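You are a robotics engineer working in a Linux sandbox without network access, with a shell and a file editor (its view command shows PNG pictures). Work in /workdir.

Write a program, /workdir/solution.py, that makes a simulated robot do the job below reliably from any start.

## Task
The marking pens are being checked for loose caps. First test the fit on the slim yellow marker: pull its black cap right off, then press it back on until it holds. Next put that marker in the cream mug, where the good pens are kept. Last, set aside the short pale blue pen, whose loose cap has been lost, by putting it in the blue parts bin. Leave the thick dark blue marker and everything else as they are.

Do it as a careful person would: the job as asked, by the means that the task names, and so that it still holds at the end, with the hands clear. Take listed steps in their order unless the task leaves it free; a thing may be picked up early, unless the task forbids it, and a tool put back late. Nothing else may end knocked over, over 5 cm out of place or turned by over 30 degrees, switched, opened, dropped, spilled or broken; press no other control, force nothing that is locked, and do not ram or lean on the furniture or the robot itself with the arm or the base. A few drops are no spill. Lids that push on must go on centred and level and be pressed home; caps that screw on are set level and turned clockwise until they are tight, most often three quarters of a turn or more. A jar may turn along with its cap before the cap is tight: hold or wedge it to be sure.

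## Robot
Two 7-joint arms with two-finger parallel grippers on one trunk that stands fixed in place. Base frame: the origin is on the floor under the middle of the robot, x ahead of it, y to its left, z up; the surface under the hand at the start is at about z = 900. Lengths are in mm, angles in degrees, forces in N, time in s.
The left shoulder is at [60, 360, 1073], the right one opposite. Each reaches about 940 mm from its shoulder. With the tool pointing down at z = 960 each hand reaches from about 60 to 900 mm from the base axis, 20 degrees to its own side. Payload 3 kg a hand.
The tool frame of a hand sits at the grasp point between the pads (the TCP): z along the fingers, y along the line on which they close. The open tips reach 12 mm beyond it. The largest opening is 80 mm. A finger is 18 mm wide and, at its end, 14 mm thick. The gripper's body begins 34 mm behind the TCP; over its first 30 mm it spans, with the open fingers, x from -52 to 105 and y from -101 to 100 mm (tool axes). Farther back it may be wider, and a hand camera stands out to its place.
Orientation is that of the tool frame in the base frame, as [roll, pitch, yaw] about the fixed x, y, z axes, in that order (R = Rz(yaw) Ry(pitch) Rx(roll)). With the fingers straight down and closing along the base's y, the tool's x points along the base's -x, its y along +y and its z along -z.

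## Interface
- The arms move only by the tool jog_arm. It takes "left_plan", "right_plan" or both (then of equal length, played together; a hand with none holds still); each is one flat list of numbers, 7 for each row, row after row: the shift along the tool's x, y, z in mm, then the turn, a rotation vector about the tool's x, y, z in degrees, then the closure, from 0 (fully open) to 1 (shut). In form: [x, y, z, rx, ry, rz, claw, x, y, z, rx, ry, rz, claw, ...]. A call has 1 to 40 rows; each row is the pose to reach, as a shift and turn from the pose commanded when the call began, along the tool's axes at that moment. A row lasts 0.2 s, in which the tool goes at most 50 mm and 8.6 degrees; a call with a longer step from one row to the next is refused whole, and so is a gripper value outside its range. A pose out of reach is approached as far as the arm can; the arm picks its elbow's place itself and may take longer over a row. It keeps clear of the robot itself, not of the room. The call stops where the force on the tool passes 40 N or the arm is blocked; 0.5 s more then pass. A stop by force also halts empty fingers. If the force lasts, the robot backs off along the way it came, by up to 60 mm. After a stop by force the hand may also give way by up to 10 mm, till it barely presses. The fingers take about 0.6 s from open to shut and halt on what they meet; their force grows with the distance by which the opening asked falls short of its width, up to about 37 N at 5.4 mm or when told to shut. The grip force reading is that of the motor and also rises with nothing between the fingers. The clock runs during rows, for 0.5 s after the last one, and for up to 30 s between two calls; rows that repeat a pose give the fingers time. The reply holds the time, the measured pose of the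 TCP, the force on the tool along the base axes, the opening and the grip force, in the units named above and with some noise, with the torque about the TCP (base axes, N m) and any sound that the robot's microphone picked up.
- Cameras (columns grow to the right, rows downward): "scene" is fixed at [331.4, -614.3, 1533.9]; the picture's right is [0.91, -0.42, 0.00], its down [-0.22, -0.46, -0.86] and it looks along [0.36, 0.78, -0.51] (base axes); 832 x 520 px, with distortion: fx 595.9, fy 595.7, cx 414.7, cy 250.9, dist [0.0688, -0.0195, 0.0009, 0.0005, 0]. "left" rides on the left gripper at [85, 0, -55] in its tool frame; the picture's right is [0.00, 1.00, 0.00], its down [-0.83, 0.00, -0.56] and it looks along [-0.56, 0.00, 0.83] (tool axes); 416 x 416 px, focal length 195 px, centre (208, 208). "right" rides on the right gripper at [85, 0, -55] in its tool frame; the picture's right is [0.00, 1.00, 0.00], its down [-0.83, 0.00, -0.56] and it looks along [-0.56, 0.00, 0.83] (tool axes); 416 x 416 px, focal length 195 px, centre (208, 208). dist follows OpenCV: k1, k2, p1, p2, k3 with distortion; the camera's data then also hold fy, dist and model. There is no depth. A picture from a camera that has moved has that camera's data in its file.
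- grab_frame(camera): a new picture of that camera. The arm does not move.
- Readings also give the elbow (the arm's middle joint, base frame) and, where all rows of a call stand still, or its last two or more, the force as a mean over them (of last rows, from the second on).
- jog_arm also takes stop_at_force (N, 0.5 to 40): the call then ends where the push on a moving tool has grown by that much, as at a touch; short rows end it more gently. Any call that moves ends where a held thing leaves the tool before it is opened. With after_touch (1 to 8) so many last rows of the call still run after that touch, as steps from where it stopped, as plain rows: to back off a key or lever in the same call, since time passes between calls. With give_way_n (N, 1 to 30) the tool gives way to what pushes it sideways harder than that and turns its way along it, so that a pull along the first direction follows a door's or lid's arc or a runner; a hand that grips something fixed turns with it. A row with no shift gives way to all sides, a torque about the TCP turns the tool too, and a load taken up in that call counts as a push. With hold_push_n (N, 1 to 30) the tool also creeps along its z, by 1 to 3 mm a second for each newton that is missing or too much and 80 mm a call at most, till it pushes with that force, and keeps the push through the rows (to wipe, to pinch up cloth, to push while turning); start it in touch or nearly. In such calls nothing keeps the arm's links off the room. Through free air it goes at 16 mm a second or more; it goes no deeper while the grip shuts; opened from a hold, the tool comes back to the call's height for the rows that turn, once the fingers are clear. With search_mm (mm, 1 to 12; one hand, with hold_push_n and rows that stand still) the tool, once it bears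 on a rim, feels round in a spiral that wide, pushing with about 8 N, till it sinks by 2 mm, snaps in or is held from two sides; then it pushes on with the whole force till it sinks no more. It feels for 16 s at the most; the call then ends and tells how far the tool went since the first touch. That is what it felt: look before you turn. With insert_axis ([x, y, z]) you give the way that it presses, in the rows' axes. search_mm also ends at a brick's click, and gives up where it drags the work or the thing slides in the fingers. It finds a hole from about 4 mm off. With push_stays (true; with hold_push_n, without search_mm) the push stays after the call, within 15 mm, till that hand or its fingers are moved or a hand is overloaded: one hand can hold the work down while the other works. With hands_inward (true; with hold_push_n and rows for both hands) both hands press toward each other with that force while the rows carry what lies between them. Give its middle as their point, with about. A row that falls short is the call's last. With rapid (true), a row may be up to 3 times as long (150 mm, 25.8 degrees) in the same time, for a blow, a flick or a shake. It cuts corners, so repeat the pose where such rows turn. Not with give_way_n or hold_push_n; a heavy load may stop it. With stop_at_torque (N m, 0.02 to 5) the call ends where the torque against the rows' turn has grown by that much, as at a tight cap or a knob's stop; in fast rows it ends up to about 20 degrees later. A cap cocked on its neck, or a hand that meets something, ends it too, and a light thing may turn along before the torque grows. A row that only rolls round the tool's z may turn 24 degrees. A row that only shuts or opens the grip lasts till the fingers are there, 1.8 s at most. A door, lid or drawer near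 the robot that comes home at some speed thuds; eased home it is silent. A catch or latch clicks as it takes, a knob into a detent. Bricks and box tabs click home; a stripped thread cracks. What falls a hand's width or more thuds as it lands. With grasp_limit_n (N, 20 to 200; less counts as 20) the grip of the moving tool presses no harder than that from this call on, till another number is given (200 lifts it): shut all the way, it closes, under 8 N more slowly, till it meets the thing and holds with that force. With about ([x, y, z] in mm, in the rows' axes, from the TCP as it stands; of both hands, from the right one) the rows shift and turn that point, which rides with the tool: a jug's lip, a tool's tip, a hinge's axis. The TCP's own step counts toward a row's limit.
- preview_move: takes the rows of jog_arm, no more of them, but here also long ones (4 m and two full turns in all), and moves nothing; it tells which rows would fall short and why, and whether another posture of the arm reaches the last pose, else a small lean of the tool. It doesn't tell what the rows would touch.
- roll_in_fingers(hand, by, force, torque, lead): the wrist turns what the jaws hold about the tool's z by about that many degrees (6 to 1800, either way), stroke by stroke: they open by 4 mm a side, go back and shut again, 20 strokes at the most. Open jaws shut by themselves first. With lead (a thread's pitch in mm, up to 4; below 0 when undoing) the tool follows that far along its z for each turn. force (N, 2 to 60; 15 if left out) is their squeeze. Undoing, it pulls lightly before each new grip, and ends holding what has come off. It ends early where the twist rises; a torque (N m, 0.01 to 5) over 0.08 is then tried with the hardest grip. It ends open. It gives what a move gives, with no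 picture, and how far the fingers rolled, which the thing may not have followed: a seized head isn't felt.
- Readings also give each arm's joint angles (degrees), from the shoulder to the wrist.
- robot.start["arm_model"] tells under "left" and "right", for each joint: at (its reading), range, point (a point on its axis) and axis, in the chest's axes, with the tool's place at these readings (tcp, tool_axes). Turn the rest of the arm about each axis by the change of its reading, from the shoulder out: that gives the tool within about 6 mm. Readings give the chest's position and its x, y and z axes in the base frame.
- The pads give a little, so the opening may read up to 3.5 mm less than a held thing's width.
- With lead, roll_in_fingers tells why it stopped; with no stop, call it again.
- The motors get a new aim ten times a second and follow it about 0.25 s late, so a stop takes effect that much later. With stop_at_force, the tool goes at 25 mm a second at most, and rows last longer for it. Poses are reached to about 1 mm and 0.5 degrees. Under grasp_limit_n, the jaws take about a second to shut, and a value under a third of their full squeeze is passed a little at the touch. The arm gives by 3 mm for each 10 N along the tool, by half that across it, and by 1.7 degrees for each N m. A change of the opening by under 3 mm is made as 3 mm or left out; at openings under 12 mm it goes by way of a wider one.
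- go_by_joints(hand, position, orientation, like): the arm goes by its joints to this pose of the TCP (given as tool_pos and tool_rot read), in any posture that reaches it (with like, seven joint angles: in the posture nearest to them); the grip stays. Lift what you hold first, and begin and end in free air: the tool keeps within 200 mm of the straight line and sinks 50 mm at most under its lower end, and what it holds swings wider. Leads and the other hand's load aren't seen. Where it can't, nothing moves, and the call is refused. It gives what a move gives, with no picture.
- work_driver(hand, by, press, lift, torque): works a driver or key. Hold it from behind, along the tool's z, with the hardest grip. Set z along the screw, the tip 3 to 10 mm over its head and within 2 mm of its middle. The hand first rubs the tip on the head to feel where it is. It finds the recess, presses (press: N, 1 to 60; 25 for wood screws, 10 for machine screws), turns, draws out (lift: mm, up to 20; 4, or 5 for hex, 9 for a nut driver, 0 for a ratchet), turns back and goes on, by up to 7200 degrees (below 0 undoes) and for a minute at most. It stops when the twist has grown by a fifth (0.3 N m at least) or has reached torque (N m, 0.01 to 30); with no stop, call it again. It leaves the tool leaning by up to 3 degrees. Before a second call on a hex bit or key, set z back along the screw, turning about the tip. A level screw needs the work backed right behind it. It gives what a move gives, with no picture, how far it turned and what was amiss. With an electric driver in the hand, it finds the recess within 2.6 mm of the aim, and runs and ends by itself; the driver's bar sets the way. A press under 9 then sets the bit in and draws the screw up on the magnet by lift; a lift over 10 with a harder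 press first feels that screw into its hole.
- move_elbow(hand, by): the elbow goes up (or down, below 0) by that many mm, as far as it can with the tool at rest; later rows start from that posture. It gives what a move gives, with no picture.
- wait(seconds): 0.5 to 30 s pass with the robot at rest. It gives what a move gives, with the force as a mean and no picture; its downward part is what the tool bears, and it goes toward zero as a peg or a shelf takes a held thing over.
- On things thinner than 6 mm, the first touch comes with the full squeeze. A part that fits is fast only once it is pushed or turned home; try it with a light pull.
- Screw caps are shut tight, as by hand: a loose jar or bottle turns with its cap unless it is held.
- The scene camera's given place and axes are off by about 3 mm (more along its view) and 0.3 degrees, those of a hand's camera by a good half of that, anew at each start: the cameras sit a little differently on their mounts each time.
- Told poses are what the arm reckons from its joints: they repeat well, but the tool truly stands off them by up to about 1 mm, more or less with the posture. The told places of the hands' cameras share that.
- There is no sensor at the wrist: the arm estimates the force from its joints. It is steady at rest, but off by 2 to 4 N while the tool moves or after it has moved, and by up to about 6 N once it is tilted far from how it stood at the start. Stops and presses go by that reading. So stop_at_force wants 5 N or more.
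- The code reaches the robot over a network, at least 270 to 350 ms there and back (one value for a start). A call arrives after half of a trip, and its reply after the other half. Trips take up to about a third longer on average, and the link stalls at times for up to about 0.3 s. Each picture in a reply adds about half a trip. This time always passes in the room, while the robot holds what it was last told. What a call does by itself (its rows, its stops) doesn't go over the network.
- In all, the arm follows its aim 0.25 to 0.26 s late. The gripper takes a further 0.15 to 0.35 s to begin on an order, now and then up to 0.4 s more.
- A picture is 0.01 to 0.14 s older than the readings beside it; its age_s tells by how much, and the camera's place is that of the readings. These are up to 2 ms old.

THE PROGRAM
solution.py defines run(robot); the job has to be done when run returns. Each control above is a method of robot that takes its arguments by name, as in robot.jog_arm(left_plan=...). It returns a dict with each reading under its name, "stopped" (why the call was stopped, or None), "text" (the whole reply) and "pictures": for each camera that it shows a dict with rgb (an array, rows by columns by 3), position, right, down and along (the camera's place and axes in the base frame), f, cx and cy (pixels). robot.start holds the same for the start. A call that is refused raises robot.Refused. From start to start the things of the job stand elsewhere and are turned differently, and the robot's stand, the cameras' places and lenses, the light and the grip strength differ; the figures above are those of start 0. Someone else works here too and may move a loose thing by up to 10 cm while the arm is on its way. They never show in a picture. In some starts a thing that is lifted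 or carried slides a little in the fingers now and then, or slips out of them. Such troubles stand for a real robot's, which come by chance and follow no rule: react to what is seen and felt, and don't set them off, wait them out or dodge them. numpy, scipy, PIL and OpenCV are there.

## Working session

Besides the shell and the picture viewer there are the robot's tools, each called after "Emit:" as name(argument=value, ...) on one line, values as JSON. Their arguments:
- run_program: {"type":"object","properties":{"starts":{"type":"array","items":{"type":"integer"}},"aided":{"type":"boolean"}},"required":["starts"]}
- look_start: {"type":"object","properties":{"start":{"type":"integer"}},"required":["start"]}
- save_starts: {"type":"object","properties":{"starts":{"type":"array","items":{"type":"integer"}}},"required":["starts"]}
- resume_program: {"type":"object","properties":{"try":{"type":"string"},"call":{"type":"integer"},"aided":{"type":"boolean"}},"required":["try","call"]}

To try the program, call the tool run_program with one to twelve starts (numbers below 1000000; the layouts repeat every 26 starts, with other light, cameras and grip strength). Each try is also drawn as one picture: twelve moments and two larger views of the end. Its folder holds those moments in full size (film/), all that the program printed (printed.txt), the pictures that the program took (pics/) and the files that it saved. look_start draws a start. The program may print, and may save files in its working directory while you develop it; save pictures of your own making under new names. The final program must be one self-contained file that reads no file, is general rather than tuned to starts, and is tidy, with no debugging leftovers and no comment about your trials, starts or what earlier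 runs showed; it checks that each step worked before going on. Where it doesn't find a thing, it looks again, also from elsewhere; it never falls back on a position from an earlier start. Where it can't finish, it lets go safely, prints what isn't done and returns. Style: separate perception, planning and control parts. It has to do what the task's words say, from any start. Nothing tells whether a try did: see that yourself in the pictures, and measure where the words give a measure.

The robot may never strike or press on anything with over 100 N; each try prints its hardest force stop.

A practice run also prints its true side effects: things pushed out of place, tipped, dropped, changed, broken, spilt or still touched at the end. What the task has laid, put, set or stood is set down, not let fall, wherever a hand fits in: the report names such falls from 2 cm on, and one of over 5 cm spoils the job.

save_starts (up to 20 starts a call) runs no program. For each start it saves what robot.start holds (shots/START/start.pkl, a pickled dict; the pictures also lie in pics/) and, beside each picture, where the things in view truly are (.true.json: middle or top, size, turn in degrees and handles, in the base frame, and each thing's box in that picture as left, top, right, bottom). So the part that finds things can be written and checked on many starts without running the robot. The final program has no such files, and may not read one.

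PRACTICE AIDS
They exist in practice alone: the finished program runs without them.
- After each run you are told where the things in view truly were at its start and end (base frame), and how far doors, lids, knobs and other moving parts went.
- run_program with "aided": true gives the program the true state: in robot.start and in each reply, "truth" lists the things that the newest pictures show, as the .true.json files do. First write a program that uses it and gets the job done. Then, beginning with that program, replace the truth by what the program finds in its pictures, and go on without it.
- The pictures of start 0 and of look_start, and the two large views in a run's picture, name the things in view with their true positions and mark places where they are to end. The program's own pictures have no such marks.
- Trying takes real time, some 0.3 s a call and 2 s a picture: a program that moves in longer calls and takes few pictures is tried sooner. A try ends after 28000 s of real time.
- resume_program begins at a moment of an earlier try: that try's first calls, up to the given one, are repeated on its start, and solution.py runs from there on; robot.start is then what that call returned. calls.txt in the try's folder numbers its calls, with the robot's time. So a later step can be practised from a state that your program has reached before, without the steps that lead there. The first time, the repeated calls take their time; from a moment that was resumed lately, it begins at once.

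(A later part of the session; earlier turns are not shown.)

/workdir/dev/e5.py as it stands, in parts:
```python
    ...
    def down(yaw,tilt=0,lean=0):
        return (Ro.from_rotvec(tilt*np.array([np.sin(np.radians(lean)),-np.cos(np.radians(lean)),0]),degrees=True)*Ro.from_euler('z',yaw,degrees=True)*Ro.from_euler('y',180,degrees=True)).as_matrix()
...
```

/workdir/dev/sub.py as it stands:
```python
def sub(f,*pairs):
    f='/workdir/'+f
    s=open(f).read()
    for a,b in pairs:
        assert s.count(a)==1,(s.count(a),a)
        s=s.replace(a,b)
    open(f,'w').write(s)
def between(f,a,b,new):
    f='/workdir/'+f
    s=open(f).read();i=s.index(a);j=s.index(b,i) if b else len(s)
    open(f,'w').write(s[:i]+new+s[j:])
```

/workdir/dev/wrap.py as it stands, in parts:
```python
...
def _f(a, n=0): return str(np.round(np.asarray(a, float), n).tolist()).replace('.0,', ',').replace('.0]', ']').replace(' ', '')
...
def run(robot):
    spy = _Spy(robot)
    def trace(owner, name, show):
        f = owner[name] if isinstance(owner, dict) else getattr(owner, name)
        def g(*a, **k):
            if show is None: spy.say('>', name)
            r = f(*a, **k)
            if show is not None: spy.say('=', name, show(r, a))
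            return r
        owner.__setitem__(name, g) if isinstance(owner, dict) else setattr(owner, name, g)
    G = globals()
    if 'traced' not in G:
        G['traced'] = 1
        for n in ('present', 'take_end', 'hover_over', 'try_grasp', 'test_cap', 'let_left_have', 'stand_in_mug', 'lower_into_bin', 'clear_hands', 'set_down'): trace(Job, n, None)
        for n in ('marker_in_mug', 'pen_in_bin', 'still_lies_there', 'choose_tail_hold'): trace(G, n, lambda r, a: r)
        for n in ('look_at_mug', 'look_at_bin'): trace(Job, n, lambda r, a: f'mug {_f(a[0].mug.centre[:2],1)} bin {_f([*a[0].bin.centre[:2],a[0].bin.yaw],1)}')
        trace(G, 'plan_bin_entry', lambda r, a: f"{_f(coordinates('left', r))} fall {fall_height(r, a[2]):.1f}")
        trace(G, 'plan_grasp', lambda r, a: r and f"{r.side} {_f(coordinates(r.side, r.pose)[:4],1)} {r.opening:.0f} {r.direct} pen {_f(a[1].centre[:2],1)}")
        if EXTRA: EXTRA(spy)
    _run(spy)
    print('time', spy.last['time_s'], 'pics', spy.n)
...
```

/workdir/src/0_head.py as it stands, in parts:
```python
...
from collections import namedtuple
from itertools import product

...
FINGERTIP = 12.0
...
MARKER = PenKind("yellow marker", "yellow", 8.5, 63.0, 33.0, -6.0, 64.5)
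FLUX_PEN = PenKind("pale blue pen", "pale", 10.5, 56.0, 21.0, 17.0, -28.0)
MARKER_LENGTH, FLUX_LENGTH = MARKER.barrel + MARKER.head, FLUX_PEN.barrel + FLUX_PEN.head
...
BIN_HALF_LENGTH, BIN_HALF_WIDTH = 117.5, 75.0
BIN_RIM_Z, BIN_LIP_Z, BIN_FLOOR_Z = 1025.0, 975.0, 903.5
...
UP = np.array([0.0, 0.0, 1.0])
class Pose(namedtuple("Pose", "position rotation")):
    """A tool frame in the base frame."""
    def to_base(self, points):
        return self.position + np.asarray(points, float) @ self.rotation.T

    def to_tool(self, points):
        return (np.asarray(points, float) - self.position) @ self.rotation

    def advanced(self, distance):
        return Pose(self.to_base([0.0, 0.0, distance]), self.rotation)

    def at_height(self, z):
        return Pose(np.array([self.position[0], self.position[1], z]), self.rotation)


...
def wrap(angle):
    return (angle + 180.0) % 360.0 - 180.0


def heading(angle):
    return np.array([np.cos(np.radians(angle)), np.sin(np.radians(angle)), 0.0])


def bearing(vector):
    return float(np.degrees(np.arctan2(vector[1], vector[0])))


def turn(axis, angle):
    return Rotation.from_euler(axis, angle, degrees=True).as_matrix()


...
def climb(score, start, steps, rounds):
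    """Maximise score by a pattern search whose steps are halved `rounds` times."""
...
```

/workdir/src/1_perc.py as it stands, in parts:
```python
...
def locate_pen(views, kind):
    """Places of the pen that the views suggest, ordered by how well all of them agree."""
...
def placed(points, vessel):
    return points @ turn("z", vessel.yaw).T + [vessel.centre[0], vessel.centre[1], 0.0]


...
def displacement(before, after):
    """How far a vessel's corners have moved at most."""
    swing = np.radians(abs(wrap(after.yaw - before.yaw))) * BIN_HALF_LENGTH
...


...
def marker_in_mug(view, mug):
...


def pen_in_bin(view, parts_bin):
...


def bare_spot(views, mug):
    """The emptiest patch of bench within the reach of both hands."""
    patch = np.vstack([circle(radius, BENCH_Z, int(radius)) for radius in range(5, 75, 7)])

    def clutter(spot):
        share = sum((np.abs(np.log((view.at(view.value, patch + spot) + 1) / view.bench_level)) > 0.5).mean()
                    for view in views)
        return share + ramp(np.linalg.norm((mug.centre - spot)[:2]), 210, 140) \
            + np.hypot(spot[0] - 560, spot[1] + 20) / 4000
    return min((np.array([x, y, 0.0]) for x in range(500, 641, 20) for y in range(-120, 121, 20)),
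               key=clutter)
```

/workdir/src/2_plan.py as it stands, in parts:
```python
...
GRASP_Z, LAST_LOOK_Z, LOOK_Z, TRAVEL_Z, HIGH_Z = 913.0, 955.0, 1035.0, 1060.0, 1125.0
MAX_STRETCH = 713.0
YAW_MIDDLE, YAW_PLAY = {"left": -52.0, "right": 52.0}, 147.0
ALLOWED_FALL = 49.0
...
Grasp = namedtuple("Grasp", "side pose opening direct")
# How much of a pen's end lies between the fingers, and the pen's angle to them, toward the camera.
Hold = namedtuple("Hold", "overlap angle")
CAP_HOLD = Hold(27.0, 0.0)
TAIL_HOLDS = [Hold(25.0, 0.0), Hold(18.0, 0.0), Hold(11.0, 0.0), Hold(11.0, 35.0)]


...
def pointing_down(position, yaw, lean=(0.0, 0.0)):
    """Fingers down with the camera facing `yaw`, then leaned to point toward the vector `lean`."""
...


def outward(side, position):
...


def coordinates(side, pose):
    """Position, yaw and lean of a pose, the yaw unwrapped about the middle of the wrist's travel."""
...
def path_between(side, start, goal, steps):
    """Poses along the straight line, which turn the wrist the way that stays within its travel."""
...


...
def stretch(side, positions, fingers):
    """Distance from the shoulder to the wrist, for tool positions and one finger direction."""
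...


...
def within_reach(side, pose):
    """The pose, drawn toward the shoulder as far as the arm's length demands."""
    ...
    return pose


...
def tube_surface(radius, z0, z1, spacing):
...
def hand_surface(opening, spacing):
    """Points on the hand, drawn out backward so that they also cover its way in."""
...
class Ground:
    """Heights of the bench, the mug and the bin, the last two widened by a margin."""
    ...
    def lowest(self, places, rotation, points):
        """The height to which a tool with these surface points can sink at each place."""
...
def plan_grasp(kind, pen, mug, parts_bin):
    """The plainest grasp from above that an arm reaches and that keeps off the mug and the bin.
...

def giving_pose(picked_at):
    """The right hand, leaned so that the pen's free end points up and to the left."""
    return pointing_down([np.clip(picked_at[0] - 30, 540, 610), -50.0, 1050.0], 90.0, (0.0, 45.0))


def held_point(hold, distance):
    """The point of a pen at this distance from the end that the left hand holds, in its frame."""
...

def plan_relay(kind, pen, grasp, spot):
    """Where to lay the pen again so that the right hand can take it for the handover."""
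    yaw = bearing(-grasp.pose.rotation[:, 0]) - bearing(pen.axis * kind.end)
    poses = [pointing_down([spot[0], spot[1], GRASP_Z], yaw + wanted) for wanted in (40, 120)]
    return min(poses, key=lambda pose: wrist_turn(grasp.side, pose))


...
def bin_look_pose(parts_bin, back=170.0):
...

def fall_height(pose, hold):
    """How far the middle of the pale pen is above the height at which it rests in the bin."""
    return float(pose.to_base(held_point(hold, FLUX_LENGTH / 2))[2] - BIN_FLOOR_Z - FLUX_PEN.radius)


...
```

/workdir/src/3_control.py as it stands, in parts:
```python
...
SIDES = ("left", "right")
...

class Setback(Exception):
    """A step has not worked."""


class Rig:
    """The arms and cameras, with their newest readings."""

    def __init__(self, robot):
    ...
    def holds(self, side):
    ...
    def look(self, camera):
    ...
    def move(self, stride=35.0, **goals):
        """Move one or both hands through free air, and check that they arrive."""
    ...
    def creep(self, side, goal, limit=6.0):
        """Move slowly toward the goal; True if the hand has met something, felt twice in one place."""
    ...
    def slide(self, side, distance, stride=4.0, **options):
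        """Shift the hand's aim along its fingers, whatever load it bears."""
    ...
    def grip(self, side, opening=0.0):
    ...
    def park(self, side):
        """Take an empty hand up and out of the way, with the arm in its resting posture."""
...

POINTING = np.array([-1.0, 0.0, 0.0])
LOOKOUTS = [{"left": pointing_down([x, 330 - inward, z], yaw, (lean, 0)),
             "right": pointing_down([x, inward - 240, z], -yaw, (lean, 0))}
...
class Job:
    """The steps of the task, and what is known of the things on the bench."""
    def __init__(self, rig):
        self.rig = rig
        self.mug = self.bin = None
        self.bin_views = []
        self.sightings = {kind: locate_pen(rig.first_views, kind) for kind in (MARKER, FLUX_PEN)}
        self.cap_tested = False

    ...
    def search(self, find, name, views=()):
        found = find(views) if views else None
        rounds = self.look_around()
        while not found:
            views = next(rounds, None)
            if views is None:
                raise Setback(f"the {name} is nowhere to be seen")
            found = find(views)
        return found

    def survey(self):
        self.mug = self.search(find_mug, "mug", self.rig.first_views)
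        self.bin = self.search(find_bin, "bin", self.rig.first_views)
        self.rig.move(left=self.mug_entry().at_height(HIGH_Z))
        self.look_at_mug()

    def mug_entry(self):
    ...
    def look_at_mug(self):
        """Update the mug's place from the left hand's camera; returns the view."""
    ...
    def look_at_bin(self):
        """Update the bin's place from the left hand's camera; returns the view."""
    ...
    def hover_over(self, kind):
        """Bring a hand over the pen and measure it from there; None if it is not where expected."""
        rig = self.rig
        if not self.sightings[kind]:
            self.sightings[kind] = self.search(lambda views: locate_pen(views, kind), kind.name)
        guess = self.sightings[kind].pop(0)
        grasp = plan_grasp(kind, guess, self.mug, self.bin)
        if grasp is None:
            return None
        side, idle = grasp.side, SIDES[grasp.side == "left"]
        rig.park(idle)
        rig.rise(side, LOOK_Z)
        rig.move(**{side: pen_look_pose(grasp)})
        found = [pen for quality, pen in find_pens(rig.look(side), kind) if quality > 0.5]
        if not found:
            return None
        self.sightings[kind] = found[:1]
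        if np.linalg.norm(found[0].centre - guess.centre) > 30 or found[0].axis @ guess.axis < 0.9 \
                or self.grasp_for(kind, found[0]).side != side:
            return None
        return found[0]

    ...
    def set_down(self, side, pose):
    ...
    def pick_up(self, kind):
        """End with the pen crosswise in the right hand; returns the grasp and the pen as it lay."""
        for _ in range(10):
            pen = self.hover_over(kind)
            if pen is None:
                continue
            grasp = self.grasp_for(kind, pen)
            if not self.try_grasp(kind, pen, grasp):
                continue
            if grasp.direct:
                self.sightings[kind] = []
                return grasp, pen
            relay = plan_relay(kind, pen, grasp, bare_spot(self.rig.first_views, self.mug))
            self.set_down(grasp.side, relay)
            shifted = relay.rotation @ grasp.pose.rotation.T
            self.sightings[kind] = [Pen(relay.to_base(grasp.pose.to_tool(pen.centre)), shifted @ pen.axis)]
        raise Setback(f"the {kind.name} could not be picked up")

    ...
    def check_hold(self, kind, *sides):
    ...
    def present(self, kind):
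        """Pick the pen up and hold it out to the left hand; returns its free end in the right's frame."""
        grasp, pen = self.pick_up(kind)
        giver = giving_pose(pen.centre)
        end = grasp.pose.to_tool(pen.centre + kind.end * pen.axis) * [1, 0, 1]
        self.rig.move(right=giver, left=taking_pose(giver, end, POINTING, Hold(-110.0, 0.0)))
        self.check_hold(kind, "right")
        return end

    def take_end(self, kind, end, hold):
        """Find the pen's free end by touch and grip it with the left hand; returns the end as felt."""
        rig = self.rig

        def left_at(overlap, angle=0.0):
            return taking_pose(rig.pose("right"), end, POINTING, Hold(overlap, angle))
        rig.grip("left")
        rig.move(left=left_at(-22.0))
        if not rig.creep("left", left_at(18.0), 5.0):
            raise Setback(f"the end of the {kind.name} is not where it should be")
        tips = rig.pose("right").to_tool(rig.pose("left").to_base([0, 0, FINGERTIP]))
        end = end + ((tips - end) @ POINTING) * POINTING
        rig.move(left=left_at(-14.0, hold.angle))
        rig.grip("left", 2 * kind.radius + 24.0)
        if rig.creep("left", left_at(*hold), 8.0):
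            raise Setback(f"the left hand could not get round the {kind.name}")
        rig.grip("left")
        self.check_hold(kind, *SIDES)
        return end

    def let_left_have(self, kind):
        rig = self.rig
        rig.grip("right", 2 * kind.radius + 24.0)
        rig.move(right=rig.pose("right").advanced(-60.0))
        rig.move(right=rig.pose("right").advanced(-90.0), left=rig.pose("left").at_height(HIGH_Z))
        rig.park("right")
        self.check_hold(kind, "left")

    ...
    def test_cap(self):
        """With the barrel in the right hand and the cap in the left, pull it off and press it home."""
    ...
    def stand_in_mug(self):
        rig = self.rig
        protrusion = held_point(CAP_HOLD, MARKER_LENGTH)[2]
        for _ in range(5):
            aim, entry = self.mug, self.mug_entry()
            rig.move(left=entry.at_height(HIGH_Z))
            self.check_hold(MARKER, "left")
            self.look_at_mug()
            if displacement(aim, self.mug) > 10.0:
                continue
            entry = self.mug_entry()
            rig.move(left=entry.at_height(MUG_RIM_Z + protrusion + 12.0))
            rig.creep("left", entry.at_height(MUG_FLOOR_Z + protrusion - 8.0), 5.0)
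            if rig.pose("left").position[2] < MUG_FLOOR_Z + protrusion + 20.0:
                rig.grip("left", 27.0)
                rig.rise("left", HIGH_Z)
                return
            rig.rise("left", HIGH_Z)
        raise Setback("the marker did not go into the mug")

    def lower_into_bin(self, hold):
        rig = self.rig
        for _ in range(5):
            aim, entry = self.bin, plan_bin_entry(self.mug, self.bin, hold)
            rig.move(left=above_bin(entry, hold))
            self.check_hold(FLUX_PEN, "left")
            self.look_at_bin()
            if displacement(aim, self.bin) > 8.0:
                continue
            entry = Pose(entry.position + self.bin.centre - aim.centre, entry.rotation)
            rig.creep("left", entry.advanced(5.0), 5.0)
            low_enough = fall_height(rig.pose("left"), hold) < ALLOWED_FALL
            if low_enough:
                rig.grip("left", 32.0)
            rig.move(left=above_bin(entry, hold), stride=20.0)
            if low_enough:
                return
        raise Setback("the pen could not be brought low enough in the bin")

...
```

View /workdir/dev/z.png

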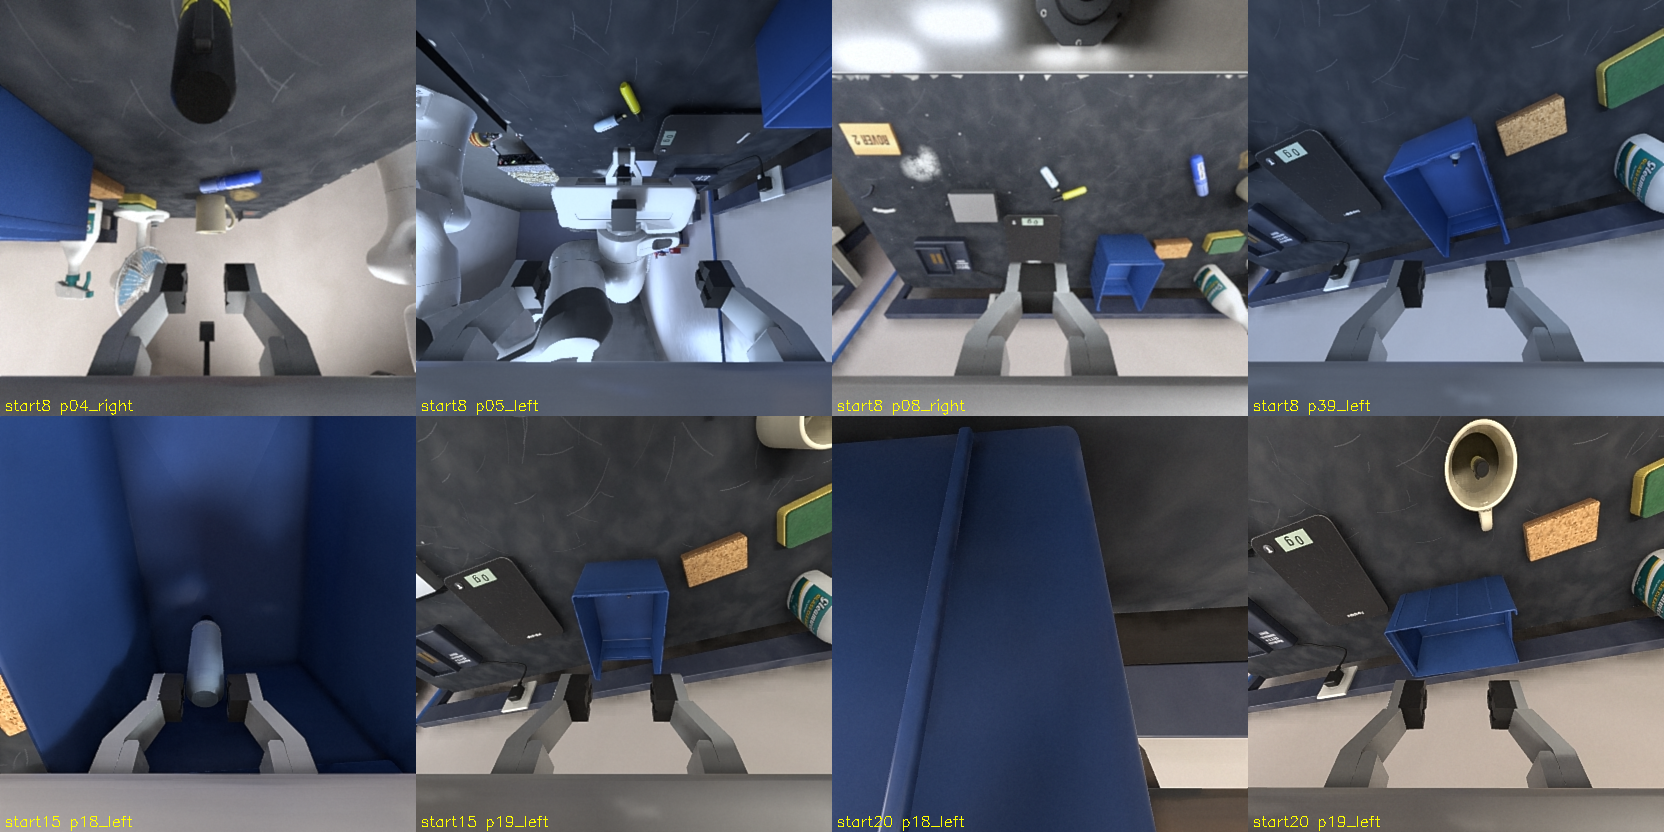

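```bash
cd /workdir && python3 - <<'E'
import sys;sys.path.insert(0,'dev')
from sub import *
sub('src/2_plan.py',
('''# How much of a pen's end lies between the fingers, and the pen's angle to them, toward the camera.
Hold = namedtuple("Hold", "overlap angle")
CAP_HOLD = Hold(27.0, 0.0)
TAIL_HOLDS = [Hold(25.0, 0.0), Hold(18.0, 0.0), Hold(11.0, 0.0), Hold(11.0, 35.0)]
''','''# `overlap` is how much of the pen's tail lies between the left fingers; `made_for` is the bin's place.
BinPlan = namedtuple("BinPlan", "entry overlap made_for")
CAP_OVERLAP, TAIL_OVERLAPS = 27.0, (25.0, 18.0, 11.0)
'''))
between('src/2_plan.py','def giving_pose','def plan_relay','''def giving_pose(station):
    """The right hand, leaned so that the pen's free end points up and to the left."""
    return pointing_down([station[0], station[1], 1045.0], 90.0, (0.0, 45.0))


def handover_station(marker):
    """A place beside the marker's own, where both arms reach well and the bench below is free."""
    return np.array([np.clip(marker.centre[0] - 50, 540, 660), np.clip(marker.centre[1] - 10, -60, 60), 0.0])


def taking_pose(giver, end, overlap):
    """The left hand in line with the pen, its fingertips `overlap` past the end (in the giver's frame)."""
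    facing = np.array([[0.0, 0.0, 1.0], [0.0, -1.0, 0.0], [1.0, 0.0, 0.0]])
    return Pose(giver.to_base(end), giver.rotation @ facing).advanced(overlap - FINGERTIP)


''')
between('src/2_plan.py','def fall_height',None,'''def bin_check_pose(parts_bin):
    """The left hand turned round, so that its camera looks down into the bin from beyond the wrist."""
    away = outward("left", parts_bin.centre)
    place = parts_bin.centre - 60.0 * heading(away) + 240.0 * UP
    return within_reach("left", pointing_down(place, away - 175.0, 28.0 * heading(away)[:2]))


def fall_height(pose, overlap):
    """How far the middle of the pale pen is above the height at which it rests in the bin."""
    middle = pose.advanced(FINGERTIP - overlap + FLUX_LENGTH / 2)
    return float(middle.position[2] - BIN_FLOOR_Z - FLUX_PEN.radius)


def deepest_bin_pose(ground, parts_bin, overlap):
    """The reachable pose of the left hand that brings the pen, held by its tail, lowest in the bin."""
    nib = FINGERTIP - overlap + FLUX_LENGTH
    away = outward("left", parts_bin.centre)

    def surface(spacing):
        return np.vstack([hand_surface(32.0, spacing), tube_surface(11, 0, nib - FLUX_PEN.head, spacing),
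                          tube_surface(4, nib - FLUX_PEN.head, nib, spacing)])

    def rate(places, yaw, lean, points):
        rotation = pointing_down(parts_bin.centre, yaw, lean).rotation
        fingers = rotation[:, 2]
        tcp = np.c_[places, ground.lowest(places, rotation, points)]
        landing = (tcp + nib * fingers - parts_bin.centre) @ turn("z", parts_bin.yaw)
        outside = np.maximum(np.abs(landing[:, :2]) - [BIN_HALF_LENGTH - 15, BIN_HALF_WIDTH - 12], 0)
        longest = np.maximum(stretch("left", tcp, fingers), stretch("left", tcp - 130 * fingers, fingers))
        penalty = 3 * np.maximum(longest - MAX_STRETCH, 0) + 10 * outside.sum(axis=1) \\
            + 3 * max(abs(yaw - away - YAW_MIDDLE["left"]) - YAW_PLAY + 7, 0) \\
            + 0.35 * max(np.linalg.norm(lean) - 40, 0)
        return -(tcp[:, 2] + (nib - FLUX_LENGTH / 2) * fingers[2] + penalty), tcp

    grid = np.array(list(product(range(-112, 113, 8), range(-64, 65, 8), [0])))
    places, coarse, fine, seeds = placed(grid, parts_bin)[:, :2], surface(10.0), surface(4.0), []
    for yaw, tilt, veer in product(np.arange(-190, 86, 12.5) + away, (8, 18, 28, 38, 48), (-30, 0, 30)):
        lean = tilt * heading(away + veer)[:2]
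        scores, _ = rate(places, yaw, lean, coarse)
        seeds.append((scores.max(), *places[scores.argmax()], yaw, *lean))

    def score(c):
        return rate(c[None, :2], c[2], c[3:], fine)[0][0]
    best, _ = max((climb(score, seed[1:], [4, 4, 6, 5, 5], 4) for seed in sorted(seeds)[-24:]),
                  key=lambda fit: fit[1])
    return pointing_down(rate(best[None, :2], best[2], best[3:], fine)[1][0], best[2], best[3:])


def plan_bin_entry(mug, parts_bin, overlaps):
    """The firmest hold and the most room round the hand that still bring the pen well down."""
    for overlap, margin in product(overlaps, (11.0, 6.0)):
        entry = deepest_bin_pose(Ground(mug, parts_bin, margin), parts_bin, overlap)
        if fall_height(entry, overlap) < 36.0:
            break
    return BinPlan(entry, overlap, parts_bin)


def above_bin(entry, overlap):
    """The entry pose, drawn back along the fingers until the nib is above the bin's rim."""
    rise = BIN_RIM_Z + 15.0 - entry.advanced(FINGERTIP - overlap + FLUX_LENGTH).position[2]
    return within_reach("left", entry.advanced(rise / entry.rotation[2, 2]))


def route_past_mug(start, goal, mug):
    """Poses of the left hand that lead to the goal without carrying the pen over the mug."""
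    first, last = (pose.advanced(40.0).position * [1, 1, 0] for pose in (start, goal))
    course, centre = last - first, mug.centre * [1, 1, 0]
    share = float(np.clip((centre - first) @ course / max(course @ course, 1.0), 0.0, 1.0))
    miss = first + share * course - centre
    if not 0.1 < share < 0.95 or np.linalg.norm(miss) > 90.0:
        return [goal]
    via = path_between("left", start, goal, 20)[int(20 * share) - 1]
    detour = 100.0 * heading(bearing(course) - 90) - miss
    return [within_reach("left", Pose(via.position + detour, via.rotation)), goal]
''')
sub('src/1_perc.py',('def bare_spot(views, mug):\n    """The emptiest patch of bench within the reach of both hands."""','def bare_spot(views, mug, near):\n    """The emptiest patch of bench near a given place."""'),
('''            + np.hypot(spot[0] - 560, spot[1] + 20) / 4000
    return min((np.array([x, y, 0.0]) for x in range(500, 641, 20) for y in range(-120, 121, 20)),
               key=clutter)''','''            + np.linalg.norm(spot - near) / 3000
    return min((near + [x, y, 0.0] for x in range(-80, 41, 20) for y in range(-120, 41, 20)), key=clutter)'''))
sub('src/3_control.py',
('''class Setback(Exception):
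    """A step has not worked."""
''','''class Setback(Exception):
    """A step has not worked, but may when it is begun afresh."""


class Impasse(Exception):
    """The job cannot go on."""
'''),
('raise Setback(f"the {name} is nowhere','raise Impasse(f"the {name} is nowhere'),
('POINTING = np.array([-1.0, 0.0, 0.0])\n',''),
('''        self.mug = self.bin = None
        self.bin_views = []
        self.sightings = {kind: locate_pen(rig.first_views, kind) for kind in (MARKER, FLUX_PEN)}
''','''        self.mug = self.bin = self.station = self.bin_plan = None
        self.bin_views = []
        self.sightings = {MARKER: [], FLUX_PEN: locate_pen(rig.first_views, FLUX_PEN)}
'''),
('''        self.mug = self.search(find_mug, "mug", self.rig.first_views)
        self.bin = self.search(find_bin, "bin", self.rig.first_views)
''','''        views = self.rig.first_views
        self.mug = self.search(find_mug, "mug", views)
        self.bin = self.search(find_bin, "bin", views)
        self.sightings[MARKER] = self.search(partial(locate_pen, kind=MARKER), MARKER.name, views)
        self.station = handover_station(self.sightings[MARKER][0])
'''),
('self.search(lambda views: locate_pen(views, kind), kind.name)','self.search(partial(locate_pen, kind=kind), kind.name)'),
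('bare_spot(self.rig.first_views, self.mug))','bare_spot(self.rig.first_views, self.mug, self.station))'),
('''        giver = giving_pose(pen.centre)
''','''        giver = giving_pose(self.station)
'''),
('taking_pose(giver, end, POINTING, Hold(-110.0, 0.0))','taking_pose(giver, end, -110.0)'),
)
sub('src/0_head.py',('from itertools','from functools import partial\nfrom itertools'))
between('src/3_control.py','    def take_end','    def let_left_have','''    def take_end(self, kind, end, overlap):
        """Find the pen's free end by touch and grip it with the left hand; returns the end as felt."""
        rig = self.rig

        def left_at(depth):
            return taking_pose(rig.pose("right"), end, depth)
        rig.grip("left")
        rig.move(left=left_at(-22.0))
        if not rig.creep("left", left_at(18.0), 5.0):
            self.check_hold(kind, "right")
            raise Setback(f"the end of the {kind.name} is not where it should be")
        tips = rig.pose("right").to_tool(rig.pose("left").to_base([0, 0, FINGERTIP]))
        end = np.array([tips[0], end[1], end[2]])
        rig.move(left=left_at(-8.0))
        rig.grip("left", 2 * kind.radius + 24.0)
        if rig.creep("left", left_at(overlap), 8.0):
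            raise Setback(f"the left hand could not get round the {kind.name}")
        rig.grip("left")
        self.check_hold(kind, *SIDES)
        return end

''')
between('src/3_control.py','    def lower_into_bin',None,'''    def update_bin_plan(self, overlaps):
        """Plan afresh if the bin is not where the plan had it; True if so."""
        if self.bin_plan and displacement(self.bin_plan.made_for, self.bin) < 9.0:
            return False
        self.bin_plan = plan_bin_entry(self.mug, self.bin, overlaps)
        return True

    def lower_into_bin(self):
        rig, overlap = self.rig, self.bin_plan.overlap
        for _ in range(5):
            for pose in route_past_mug(rig.pose("left"), above_bin(self.bin_plan.entry, overlap), self.mug):
                rig.move(left=pose)
            self.check_hold(FLUX_PEN, "left")
            self.look_at_bin()
            if self.update_bin_plan([overlap]):
                continue
            entry, _, made_for = self.bin_plan
            entry = Pose(entry.position + self.bin.centre - made_for.centre, entry.rotation)
            rig.creep("left", entry.advanced(9.0 if fall_height(entry, overlap) > 40.0 else 4.0), 5.0)
            low_enough = fall_height(rig.pose("left"), overlap) < ALLOWED_FALL
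            if low_enough:
                rig.grip("left", 32.0)
            rig.move(left=above_bin(entry, overlap), stride=20.0)
            if low_enough:
                return
            self.bin_plan, self.bin_views = None, []
            self.look_at_bin()
            self.update_bin_plan([overlap])
        raise Setback("the pen could not be brought low enough in the bin")

    # ---- the two halves of the task ----

    def deal_with_marker(self):
        end = self.take_end(MARKER, self.present(MARKER), CAP_OVERLAP)
        if not self.cap_tested:
            slid = self.test_cap()
            if abs(slid) > 3.0:
                self.rig.grip("left", 40.0)
                self.rig.slide("left", -CAP_OVERLAP - 25.0, 20.0)
                self.take_end(MARKER, end - [slid / 2, 0.0, 0.0], CAP_OVERLAP)
        self.let_left_have(MARKER)
        self.stand_in_mug()

    def marker_is_done(self):
        if not self.cap_tested:
            return False
        self.rig.move(left=self.mug_entry().at_height(HIGH_Z))
        return marker_in_mug(self.look_at_mug(), self.mug) > 100

    def deal_with_pen(self):
        if not self.bin_views:
            self.rig.move(left=bin_look_pose(self.bin))
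            self.look_at_bin()
        self.update_bin_plan(TAIL_OVERLAPS)
        self.take_end(FLUX_PEN, self.present(FLUX_PEN), self.bin_plan.overlap)
        self.let_left_have(FLUX_PEN)
        self.pen_carried = True
        self.lower_into_bin()

    def pen_is_done(self):
        if not self.pen_carried:
            return False
        self.rig.move(left=bin_check_pose(self.bin))
        return pen_in_bin(self.look_at_bin(), self.bin) > 100

    def clear_hands(self):
        """Lay down whatever a hand still holds, and take both hands out of the way."""
        rig = self.rig
        if rig.holds("left") and rig.holds("right"):
            rig.grip("left", 45.0)
        for side in sorted(SIDES, key=rig.holds):
            if rig.pose(side).position[2] < HIGH_Z - 5.0:
                rig.move(**{side: within_reach(side, rig.pose(side).advanced(-60.0))})
            rig.rise(side, HIGH_Z)
            if rig.holds(side):
                spot = bare_spot(rig.first_views, self.mug, self.station)
                self.set_down(side, pointing_down([spot[0], spot[1], GRASP_Z], 30.0))
            rig.park(side)

    def accomplish(self, step, is_done):
        """Carry out a step until it is seen to be done, beginning afresh after a setback."""
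        for _ in range(12):
            try:
                step()
            except Setback as setback:
                print(f"Setback: {setback}.")
                self.clear_hands()
            if is_done():
                return
        raise Impasse("there were too many setbacks")


def run(robot):
    job = Job(Rig(robot))
    remaining = ["test the marker's cap and put the marker in the mug", "put the pale blue pen in the bin"]
    try:
        job.survey()
        job.accomplish(job.deal_with_marker, job.marker_is_done)
        remaining.pop(0)
        job.accomplish(job.deal_with_pen, job.pen_is_done)
        remaining.pop(0)
    except (Setback, Impasse) as trouble:
        print(f"Stopping, because {trouble}.")
    try:
        job.clear_hands()
    except Setback as trouble:
        print(f"The hands could not be parked, because {trouble}.")
    print("Not done: " + "; ".join(remaining) + "." if remaining else "The job is done.")
''')
sub('src/3_control.py',('self.cap_tested = False','self.cap_tested = self.pen_carried = False'),
('held_point(CAP_HOLD, MARKER_LENGTH)[2]','FINGERTIP - CAP_OVERLAP + MARKER_LENGTH'))
sub('dev/wrap.py',(", 'choose_tail_hold')",")"),("{_f(coordinates('left', r))} fall {fall_height(r, a[2]):.1f}","{_f(coordinates('left', r.entry))} ov{r.overlap} fall {fall_height(r.entry, r.overlap):.1f}"))
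E
cat > dev/x1.py <<'E'
def EXTRA(spy):
    f = Job.check_hold
    def g(s, kind, *sides):
        if sides != ('left',): s.rig.look('right')
        return f(s, kind, *sides)
    Job.check_hold = g
E
cat > dev/sm.sh <<'E'
#!/bin/bash
# short summary of logs
for r in "$@"; do echo "## $r $(grep -c . $r/log.txt)"; grep -E "@|plan_bin|heard: thud|still_lies_there False|REFUS|reach|= (marker|pen)_in|set_down|plan_grasp.* (False|None)" $r/log.txt | sed -E 's/ F\[[^]]*\]//g; s/^[0-9]+ PIC //; s/_(right|left) +/ /; s/\.[0-9]+//g; s/marker@/m@/g' | cut -c1-110 | paste -sd'|' ; done
E
chmod +x dev/sm.sh; ./mk.sh dev/wrap.py dev/x1.py; python3 -m pyflakes solution.py 2>&1 | head
```

```text
python3.13: No module named pyflakes
```

Emit:
run_program(starts=[27,28,35,36,39,43,46,47], aided=true)

```text
start 27: the program ran to its end; ended at 174 s after 79 calls; force stops 0; side effects: none; picture: runs/010_start27/film.png
truly, at the start (base frame, mm): bullet marker middle [610.0, 18.0, 908.0], turned -90.0 degrees; mug middle [517.0, 141.0, 947.0], turned -175.0 degrees; flux pen middle [532.0, -129.0, 910.0], turned -67.0 degrees; parts bin middle [839.0, 43.0, 962.0], turned -68.0 degrees; kitchen scale tare button middle [664.0, -235.0, 919.0], slid to -0.0 (shut 0.0, open 2.0); paint marker middle [517.0, 249.0, 912.0], turned -91.0 degrees; paint marker cap middle [555.0, 273.0, 912.0], turned -136.0 degrees; aluminium block middle [610.0, -340.0, 915.0], turned -90.0 degrees; kitchen scale middle [750.0, -180.0, 909.0], turned -90.0 degrees
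truly, at the end (base frame, mm): bullet marker middle [536.0, 144.0, 951.0], turned 135.0 degrees; mug middle [517.0, 141.0, 947.0], turned -175.0 degrees; flux pen middle [877.0, 52.0, 914.0], turned -42.0 degrees; parts bin middle [839.0, 43.0, 962.0], turned -68.0 degrees; bullet marker cap middle [536.0, 144.0, 986.0], turned 135.0 degrees; paint marker middle [517.0, 249.0, 912.0], turned -91.0 degrees; paint marker cap middle [555.0, 273.0, 912.0], turned -136.0 degrees
truly, parts that move: kitchen scale tare button slides from 0 (shut) to 2 (open) mm: -0 at the start, -0 to -0 on the way, -0 at the end; spray bottle trigger turns from 0 (shut) to 20 (open) degrees: -0 at the start, -0 to -0 on the way, -0 at the end
The job is done.
time 173.2 pics 16

start 28: the program ran to its end; ended at 172 s after 79 calls; force stops 0; side effects: none; picture: runs/010_start28/film.png
truly, at the start (base frame, mm): bullet marker middle [610.0, 18.0, 908.0], turned -90.0 degrees; mug middle [539.0, 137.0, 947.0], turned 172.0 degrees; flux pen middle [532.0, -129.0, 910.0], turned -67.0 degrees; parts bin middle [817.0, 103.0, 962.0], turned -97.0 degrees; spray bottle trigger middle [883.0, 460.0, 1125.0], turned to -0.0 degrees (shut 0.0, open 20.0); kitchen scale tare button middle [664.0, -235.0, 919.0], slid to -0.0 (shut 0.0, open 2.0); paint marker cap middle [555.0, 273.0, 912.0], turned -136.0 degrees; paint marker middle [517.0, 249.0, 912.0], turned -91.0 degrees; aluminium block middle [610.0, -340.0, 915.0], turned -90.0 degrees; desk fan vanes middle [787.0, 664.0, 1165.0], turned to 0.0 degrees (shut 0.0, open 180.0); kitchen scale middle [750.0, -180.0, 909.0], turned -90.0 degrees
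truly, at the end (base frame, mm): bullet marker middle [558.0, 139.0, 951.0], turned 139.0 degrees; mug middle [539.0, 137.0, 947.0], turned 172.0 degrees; flux pen middle [861.0, 119.0, 914.0], turned -66.0 degrees; parts bin middle [817.0, 103.0, 962.0], turned -97.0 degrees; bullet marker cap middle [558.0, 139.0, 986.0], turned 139.0 degrees; paint marker middle [517.0, 249.0, 912.0], turned -91.0 degrees; paint marker cap middle [555.0, 273.0, 912.0], turned -136.0 degrees
truly, parts that move: spray bottle trigger turns from 0 (shut) to 20 (open) degrees: -0 at the start, -0 to -0 on the way, -0 at the end; kitchen scale tare button slides from 0 (shut) to 2 (open) mm: -0 at the start, -0 to -0 on the way, -0 at the end; desk fan vanes turns from 0 (shut) to 180 (open) degrees: 0 at the start, 0 to 0 on the way, 0 at the end
The job is done.
time 171.8 pics 16

start 35: the program ran to its end; ended at 179 s after 79 calls; force stops 0; side effects: none; picture: runs/010_start35/film.png
truly, at the start (base frame, mm): bullet marker middle [660.0, -32.0, 908.0], turned -90.0 degrees; mug middle [617.0, 81.0, 947.0], turned -15.0 degrees; flux pen middle [582.0, -179.0, 910.0], turned -67.0 degrees; parts bin middle [885.0, 10.0, 962.0], turned -111.0 degrees; paint marker middle [567.0, 199.0, 912.0], turned -91.0 degrees; paint marker cap middle [605.0, 223.0, 912.0], turned -136.0 degrees; aluminium block middle [660.0, -390.0, 915.0], turned -90.0 degrees; kitchen scale tare button middle [714.0, -285.0, 919.0], slid to -0.0 (shut 0.0, open 2.0)
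truly, at the end (base frame, mm): mug middle [617.0, 81.0, 947.0], turned -15.0 degrees; flux pen middle [875.0, 38.0, 914.0], turned -39.0 degrees; parts bin middle [885.0, 10.0, 962.0], turned -111.0 degrees; bullet marker cap middle [600.0, 89.0, 986.0], turned 165.0 degrees; paint marker middle [567.0, 199.0, 912.0], turned -91.0 degrees; paint marker cap middle [605.0, 223.0, 912.0], turned -136.0 degrees
truly, parts that move: kitchen scale tare button slides from 0 (shut) to 2 (open) mm: -0 at the start, -0 to -0 on the way, -0 at the end; spray bottle trigger turns from 0 (shut) to 20 (open) degrees: -0 at the start, -0 to -0 on the way, -0 at the end
The job is done.
time 178.9 pics 16

start 36: the program ran to its end; ended at 184 s after 89 calls; force stops 0; side effects: none; picture: runs/010_start36/film.png
truly, at the start (base frame, mm): bullet marker middle [660.0, 68.0, 908.0], turned -90.0 degrees; mug middle [560.0, 174.0, 947.0], turned -19.0 degrees; flux pen middle [582.0, -79.0, 910.0], turned -67.0 degrees; parts bin middle [900.0, 120.0, 962.0], turned -90.0 degrees; paint marker middle [567.0, 299.0, 912.0], turned -91.0 degrees; paint marker cap middle [605.0, 323.0, 912.0], turned -136.0 degrees; kitchen scale tare button middle [714.0, -185.0, 919.0], slid to -0.0 (shut 0.0, open 2.0); aluminium block middle [660.0, -290.0, 915.0], turned -90.0 degrees
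truly, at the end (base frame, mm): bullet marker middle [542.0, 182.0, 951.0], turned 136.0 degrees; mug middle [560.0, 174.0, 947.0], turned -19.0 degrees; flux pen middle [860.0, 138.0, 914.0], turned -50.0 degrees; parts bin middle [900.0, 120.0, 962.0], turned -90.0 degrees; bullet marker cap middle [542.0, 182.0, 986.0], turned 136.0 degrees; paint marker middle [567.0, 299.0, 912.0], turned -91.0 degrees; paint marker cap middle [605.0, 323.0, 912.0], turned -136.0 degrees
truly, parts that move: kitchen scale tare button slides from 0 (shut) to 2 (open) mm: -0 at the start, -0 to -0 on the way, -0 at the end; spray bottle trigger turns from 0 (shut) to 20 (open) degrees: -0 at the start, -0 to -0 on the way, -0 at the end
The job is done.
time 184.2 pics 19

start 39: the program ran to its end; ended at 271 s after 123 calls; force stops 0; side effects: none; picture: runs/010_start39/film.png
truly, at the start (base frame, mm): bullet marker middle [660.0, 18.0, 908.0], turned -90.0 degrees; mug middle [716.0, 273.0, 947.0], turned -168.0 degrees; flux pen middle [582.0, -129.0, 910.0], turned -67.0 degrees; parts bin middle [932.0, 61.0, 962.0], turned -169.0 degrees; paint marker middle [567.0, 249.0, 912.0], turned -91.0 degrees; paint marker cap middle [605.0, 273.0, 912.0], turned -136.0 degrees; aluminium block middle [660.0, -340.0, 915.0], turned -90.0 degrees; kitchen scale tare button middle [714.0, -235.0, 919.0], slid to -0.0 (shut 0.0, open 2.0)
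truly, at the end (base frame, mm): bullet marker middle [732.0, 282.0, 951.0], turned 134.0 degrees; mug middle [716.0, 273.0, 947.0], turned -168.0 degrees; flux pen middle [617.0, 185.0, 910.0], turned 28.0 degrees; parts bin middle [932.0, 61.0, 962.0], turned -169.0 degrees; paint marker middle [567.0, 249.0, 912.0], turned -91.0 degrees; paint marker cap middle [605.0, 273.0, 912.0], turned -136.0 degrees; bullet marker cap middle [732.0, 282.0, 986.0], turned 134.0 degrees
truly, parts that move: kitchen scale tare button slides from 0 (shut) to 2 (open) mm: -0 at the start, -0 to -0 on the way, -0 at the end; spray bottle trigger turns from 0 (shut) to 20 (open) degrees: -0 at the start, -0 to -0 on the way, -0 at the end; desk fan vanes turns from 0 (shut) to 180 (open) degrees: 0 at the start, 0 to 0 on the way, 0 at the end; desk fan speed dial turns from 0 (shut) to 120 (open) degrees: 0 at the start, 0 to 0 on the way, 0 at the end
Setback: a move was stopped (stopped in row 17 (right hand): the held thing left the tool; the commanded pose is now the measured one).
Setback: a move was stopped (stopped in row 7 (left hand): the held thing left the tool; the commanded pose is now the measured one).
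The job is done.
time 271.1 pics 26

start 43: the program ran to its end; ended at 193 s after 90 calls; force stops 0; side effects: flux pen was let fall 5 cm into its place; picture: runs/010_start43/film.png
truly, at the start (base frame, mm): bullet marker middle [610.0, -32.0, 908.0], turned -90.0 degrees; mug middle [482.0, 322.0, 947.0], turned -159.0 degrees; flux pen middle [532.0, -179.0, 910.0], turned -67.0 degrees; parts bin middle [818.0, 19.0, 962.0], turned -120.0 degrees; kitchen scale tare button middle [664.0, -285.0, 919.0], slid to -0.0 (shut 0.0, open 2.0); paint marker cap middle [555.0, 223.0, 912.0], turned -136.0 degrees; paint marker middle [517.0, 199.0, 912.0], turned -91.0 degrees; bullet marker cap middle [642.0, -17.0, 908.0], turned -134.0 degrees; aluminium block middle [610.0, -390.0, 915.0], turned -90.0 degrees; kitchen scale middle [750.0, -230.0, 909.0], turned -90.0 degrees; spray bottle trigger middle [883.0, 410.0, 1125.0], turned to -0.0 degrees (shut 0.0, open 20.0)
truly, at the end (base frame, mm): mug middle [482.0, 322.0, 947.0], turned -159.0 degrees; flux pen middle [741.0, 10.0, 914.0], turned -134.0 degrees; parts bin middle [818.0, 19.0, 962.0], turned -120.0 degrees; bullet marker cap middle [500.0, 331.0, 986.0], turned 75.0 degrees; paint marker cap middle [555.0, 223.0, 912.0], turned -136.0 degrees; paint marker middle [517.0, 199.0, 912.0], turned -91.0 degrees; spray bottle trigger middle [883.0, 410.0, 1125.0], turned to -0.0 degrees (shut 0.0, open 20.0); guide rail middle [580.0, 550.0, 907.0], turned -90.0 degrees; sponge middle [750.0, 380.0, 916.0]; desk fan vanes middle [787.0, 614.0, 1165.0], turned to 0.0 degrees (shut 0.0, open 180.0)
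truly, parts that move: kitchen scale tare button slides from 0 (shut) to 2 (open) mm: -0 at the start, -0 to -0 on the way, -0 at the end; spray bottle trigger turns from 0 (shut) to 20 (open) degrees: -0 at the start, -0 to -0 on the way, -0 at the end; desk fan vanes turns from 0 (shut) to 180 (open) degrees: 0 at the start, 0 to 0 on the way, 0 at the end; desk fan speed dial turns from 0 (shut) to 120 (open) degrees: 0 at the start, 0 to 0 on the way, 0 at the end
Setback: a move was stopped (stopped in row 4 (right hand): the held thing left the tool; the commanded pose is now the measured one).
Setback: a move was stopped (stopped in row 3 (left hand): the held thing left the tool; the commanded pose is now the measured one).
The job is done.
time 192.7 pics 17

start 46: the program ran to its end; ended at 222 s after 89 calls; force stops 0; side effects: flux pen was let fall 4 cm into its place; picture: runs/010_start46/film.png
truly, at the start (base frame, mm): bullet marker middle [660.0, 68.0, 908.0], turned -90.0 degrees; mug middle [720.0, 200.0, 947.0], turned -1.0 degrees; flux pen middle [582.0, -79.0, 910.0], turned -67.0 degrees; parts bin middle [956.0, 99.0, 962.0], turned 177.0 degrees; aluminium block middle [660.0, -290.0, 915.0], turned -90.0 degrees; kitchen scale tare button middle [714.0, -185.0, 919.0], slid to -0.0 (shut 0.0, open 2.0); paint marker middle [567.0, 299.0, 912.0], turned -91.0 degrees; paint marker cap middle [605.0, 323.0, 912.0], turned -136.0 degrees
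truly, at the end (base frame, mm): bullet marker middle [698.0, 203.0, 951.0], turned 134.0 degrees; mug middle [720.0, 200.0, 947.0], turned -1.0 degrees; flux pen middle [932.0, 167.0, 914.0], turned 63.0 degrees; parts bin middle [956.0, 99.0, 962.0], turned 177.0 degrees; paint marker middle [567.0, 299.0, 912.0], turned -91.0 degrees; bullet marker cap middle [698.0, 203.0, 986.0], turned 134.0 degrees; paint marker cap middle [605.0, 323.0, 912.0], turned -136.0 degrees
truly, parts that move: kitchen scale tare button slides from 0 (shut) to 2 (open) mm: -0 at the start, -0 to -0 on the way, -0 at the end; spray bottle trigger turns from 0 (shut) to 20 (open) degrees: -0 at the start, -0 to -0 on the way, -0 at the end
The job is done.
time 221.5 pics 19

start 47: the program ran to its end; ended at 1487 s after 679 calls; force stops 0; side effects: none; picture: runs/010_start47/film.png
truly, at the start (base frame, mm): bullet marker middle [710.0, 68.0, 908.0], turned -90.0 degrees; mug middle [694.0, 440.0, 947.0], turned -116.0 degrees; flux pen middle [632.0, -79.0, 910.0], turned -67.0 degrees; parts bin middle [902.0, 100.0, 962.0], turned 2.0 degrees; paint marker middle [617.0, 299.0, 912.0], turned -91.0 degrees; paint marker cap middle [655.0, 323.0, 912.0], turned -136.0 degrees
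truly, at the end (base frame, mm): bullet marker middle [701.0, 458.0, 951.0], turned 135.0 degrees; mug middle [694.0, 440.0, 947.0], turned -116.0 degrees; flux pen middle [606.0, 12.0, 939.0], turned -2.0 degrees; parts bin middle [902.0, 100.0, 962.0], turned 2.0 degrees; paint marker middle [617.0, 299.0, 912.0], turned -91.0 degrees; bullet marker cap middle [701.0, 458.0, 986.0], turned 135.0 degrees; paint marker cap middle [655.0, 323.0, 912.0], turned -136.0 degrees
truly, parts that move: spray bottle trigger turns from 0 (shut) to 20 (open) degrees: -0 at the start, -0 to -0 on the way, -0 at the end; desk fan vanes turns from 0 (shut) to 180 (open) degrees: 0 at the start, 0 to 0 on the way, 0 at the end; desk fan speed dial turns from 0 (shut) to 120 (open) degrees: 0 at the start, 0 to 0 on the way, 0 at the end; kitchen scale tare button slides from 0 (shut) to 2 (open) mm: -0 at the start, -0 to -0 on the way, -0 at the end
Setback: a move was stopped (stopped in row 4 (right hand): the held thing left the tool; the commanded pose is now the measured one).
Setback: a move was stopped (stopped in row 13 (right hand): the held thing left the tool; the commanded pose is now the measured one).
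Setback: a move was stopped (stopped in row 4 (right hand): the held thing left the tool; the commanded pose is now the measured one).
Setback: the pale blue pen could not be picked up.
Setback: the pale blue pen could not be picked up.
Setback: the pale blue pen could not be picked up.
Setback: the pale blue pen could not be picked up.
Setback: the pale blue pen could not be picked up.
Setback: the pale blue pen could not be picked up.
Setback: the pale blue pen could not be picked up.
Setback: the pale blue pen could not be picked up.
Setback: the pale blue pen could not be picked up.
Setback: the pale blue pen could not be picked up.
Stopping, because there were too many setbacks.
Not done: put the pale blue pen in the bin.
time 1486.8 pics 272
```

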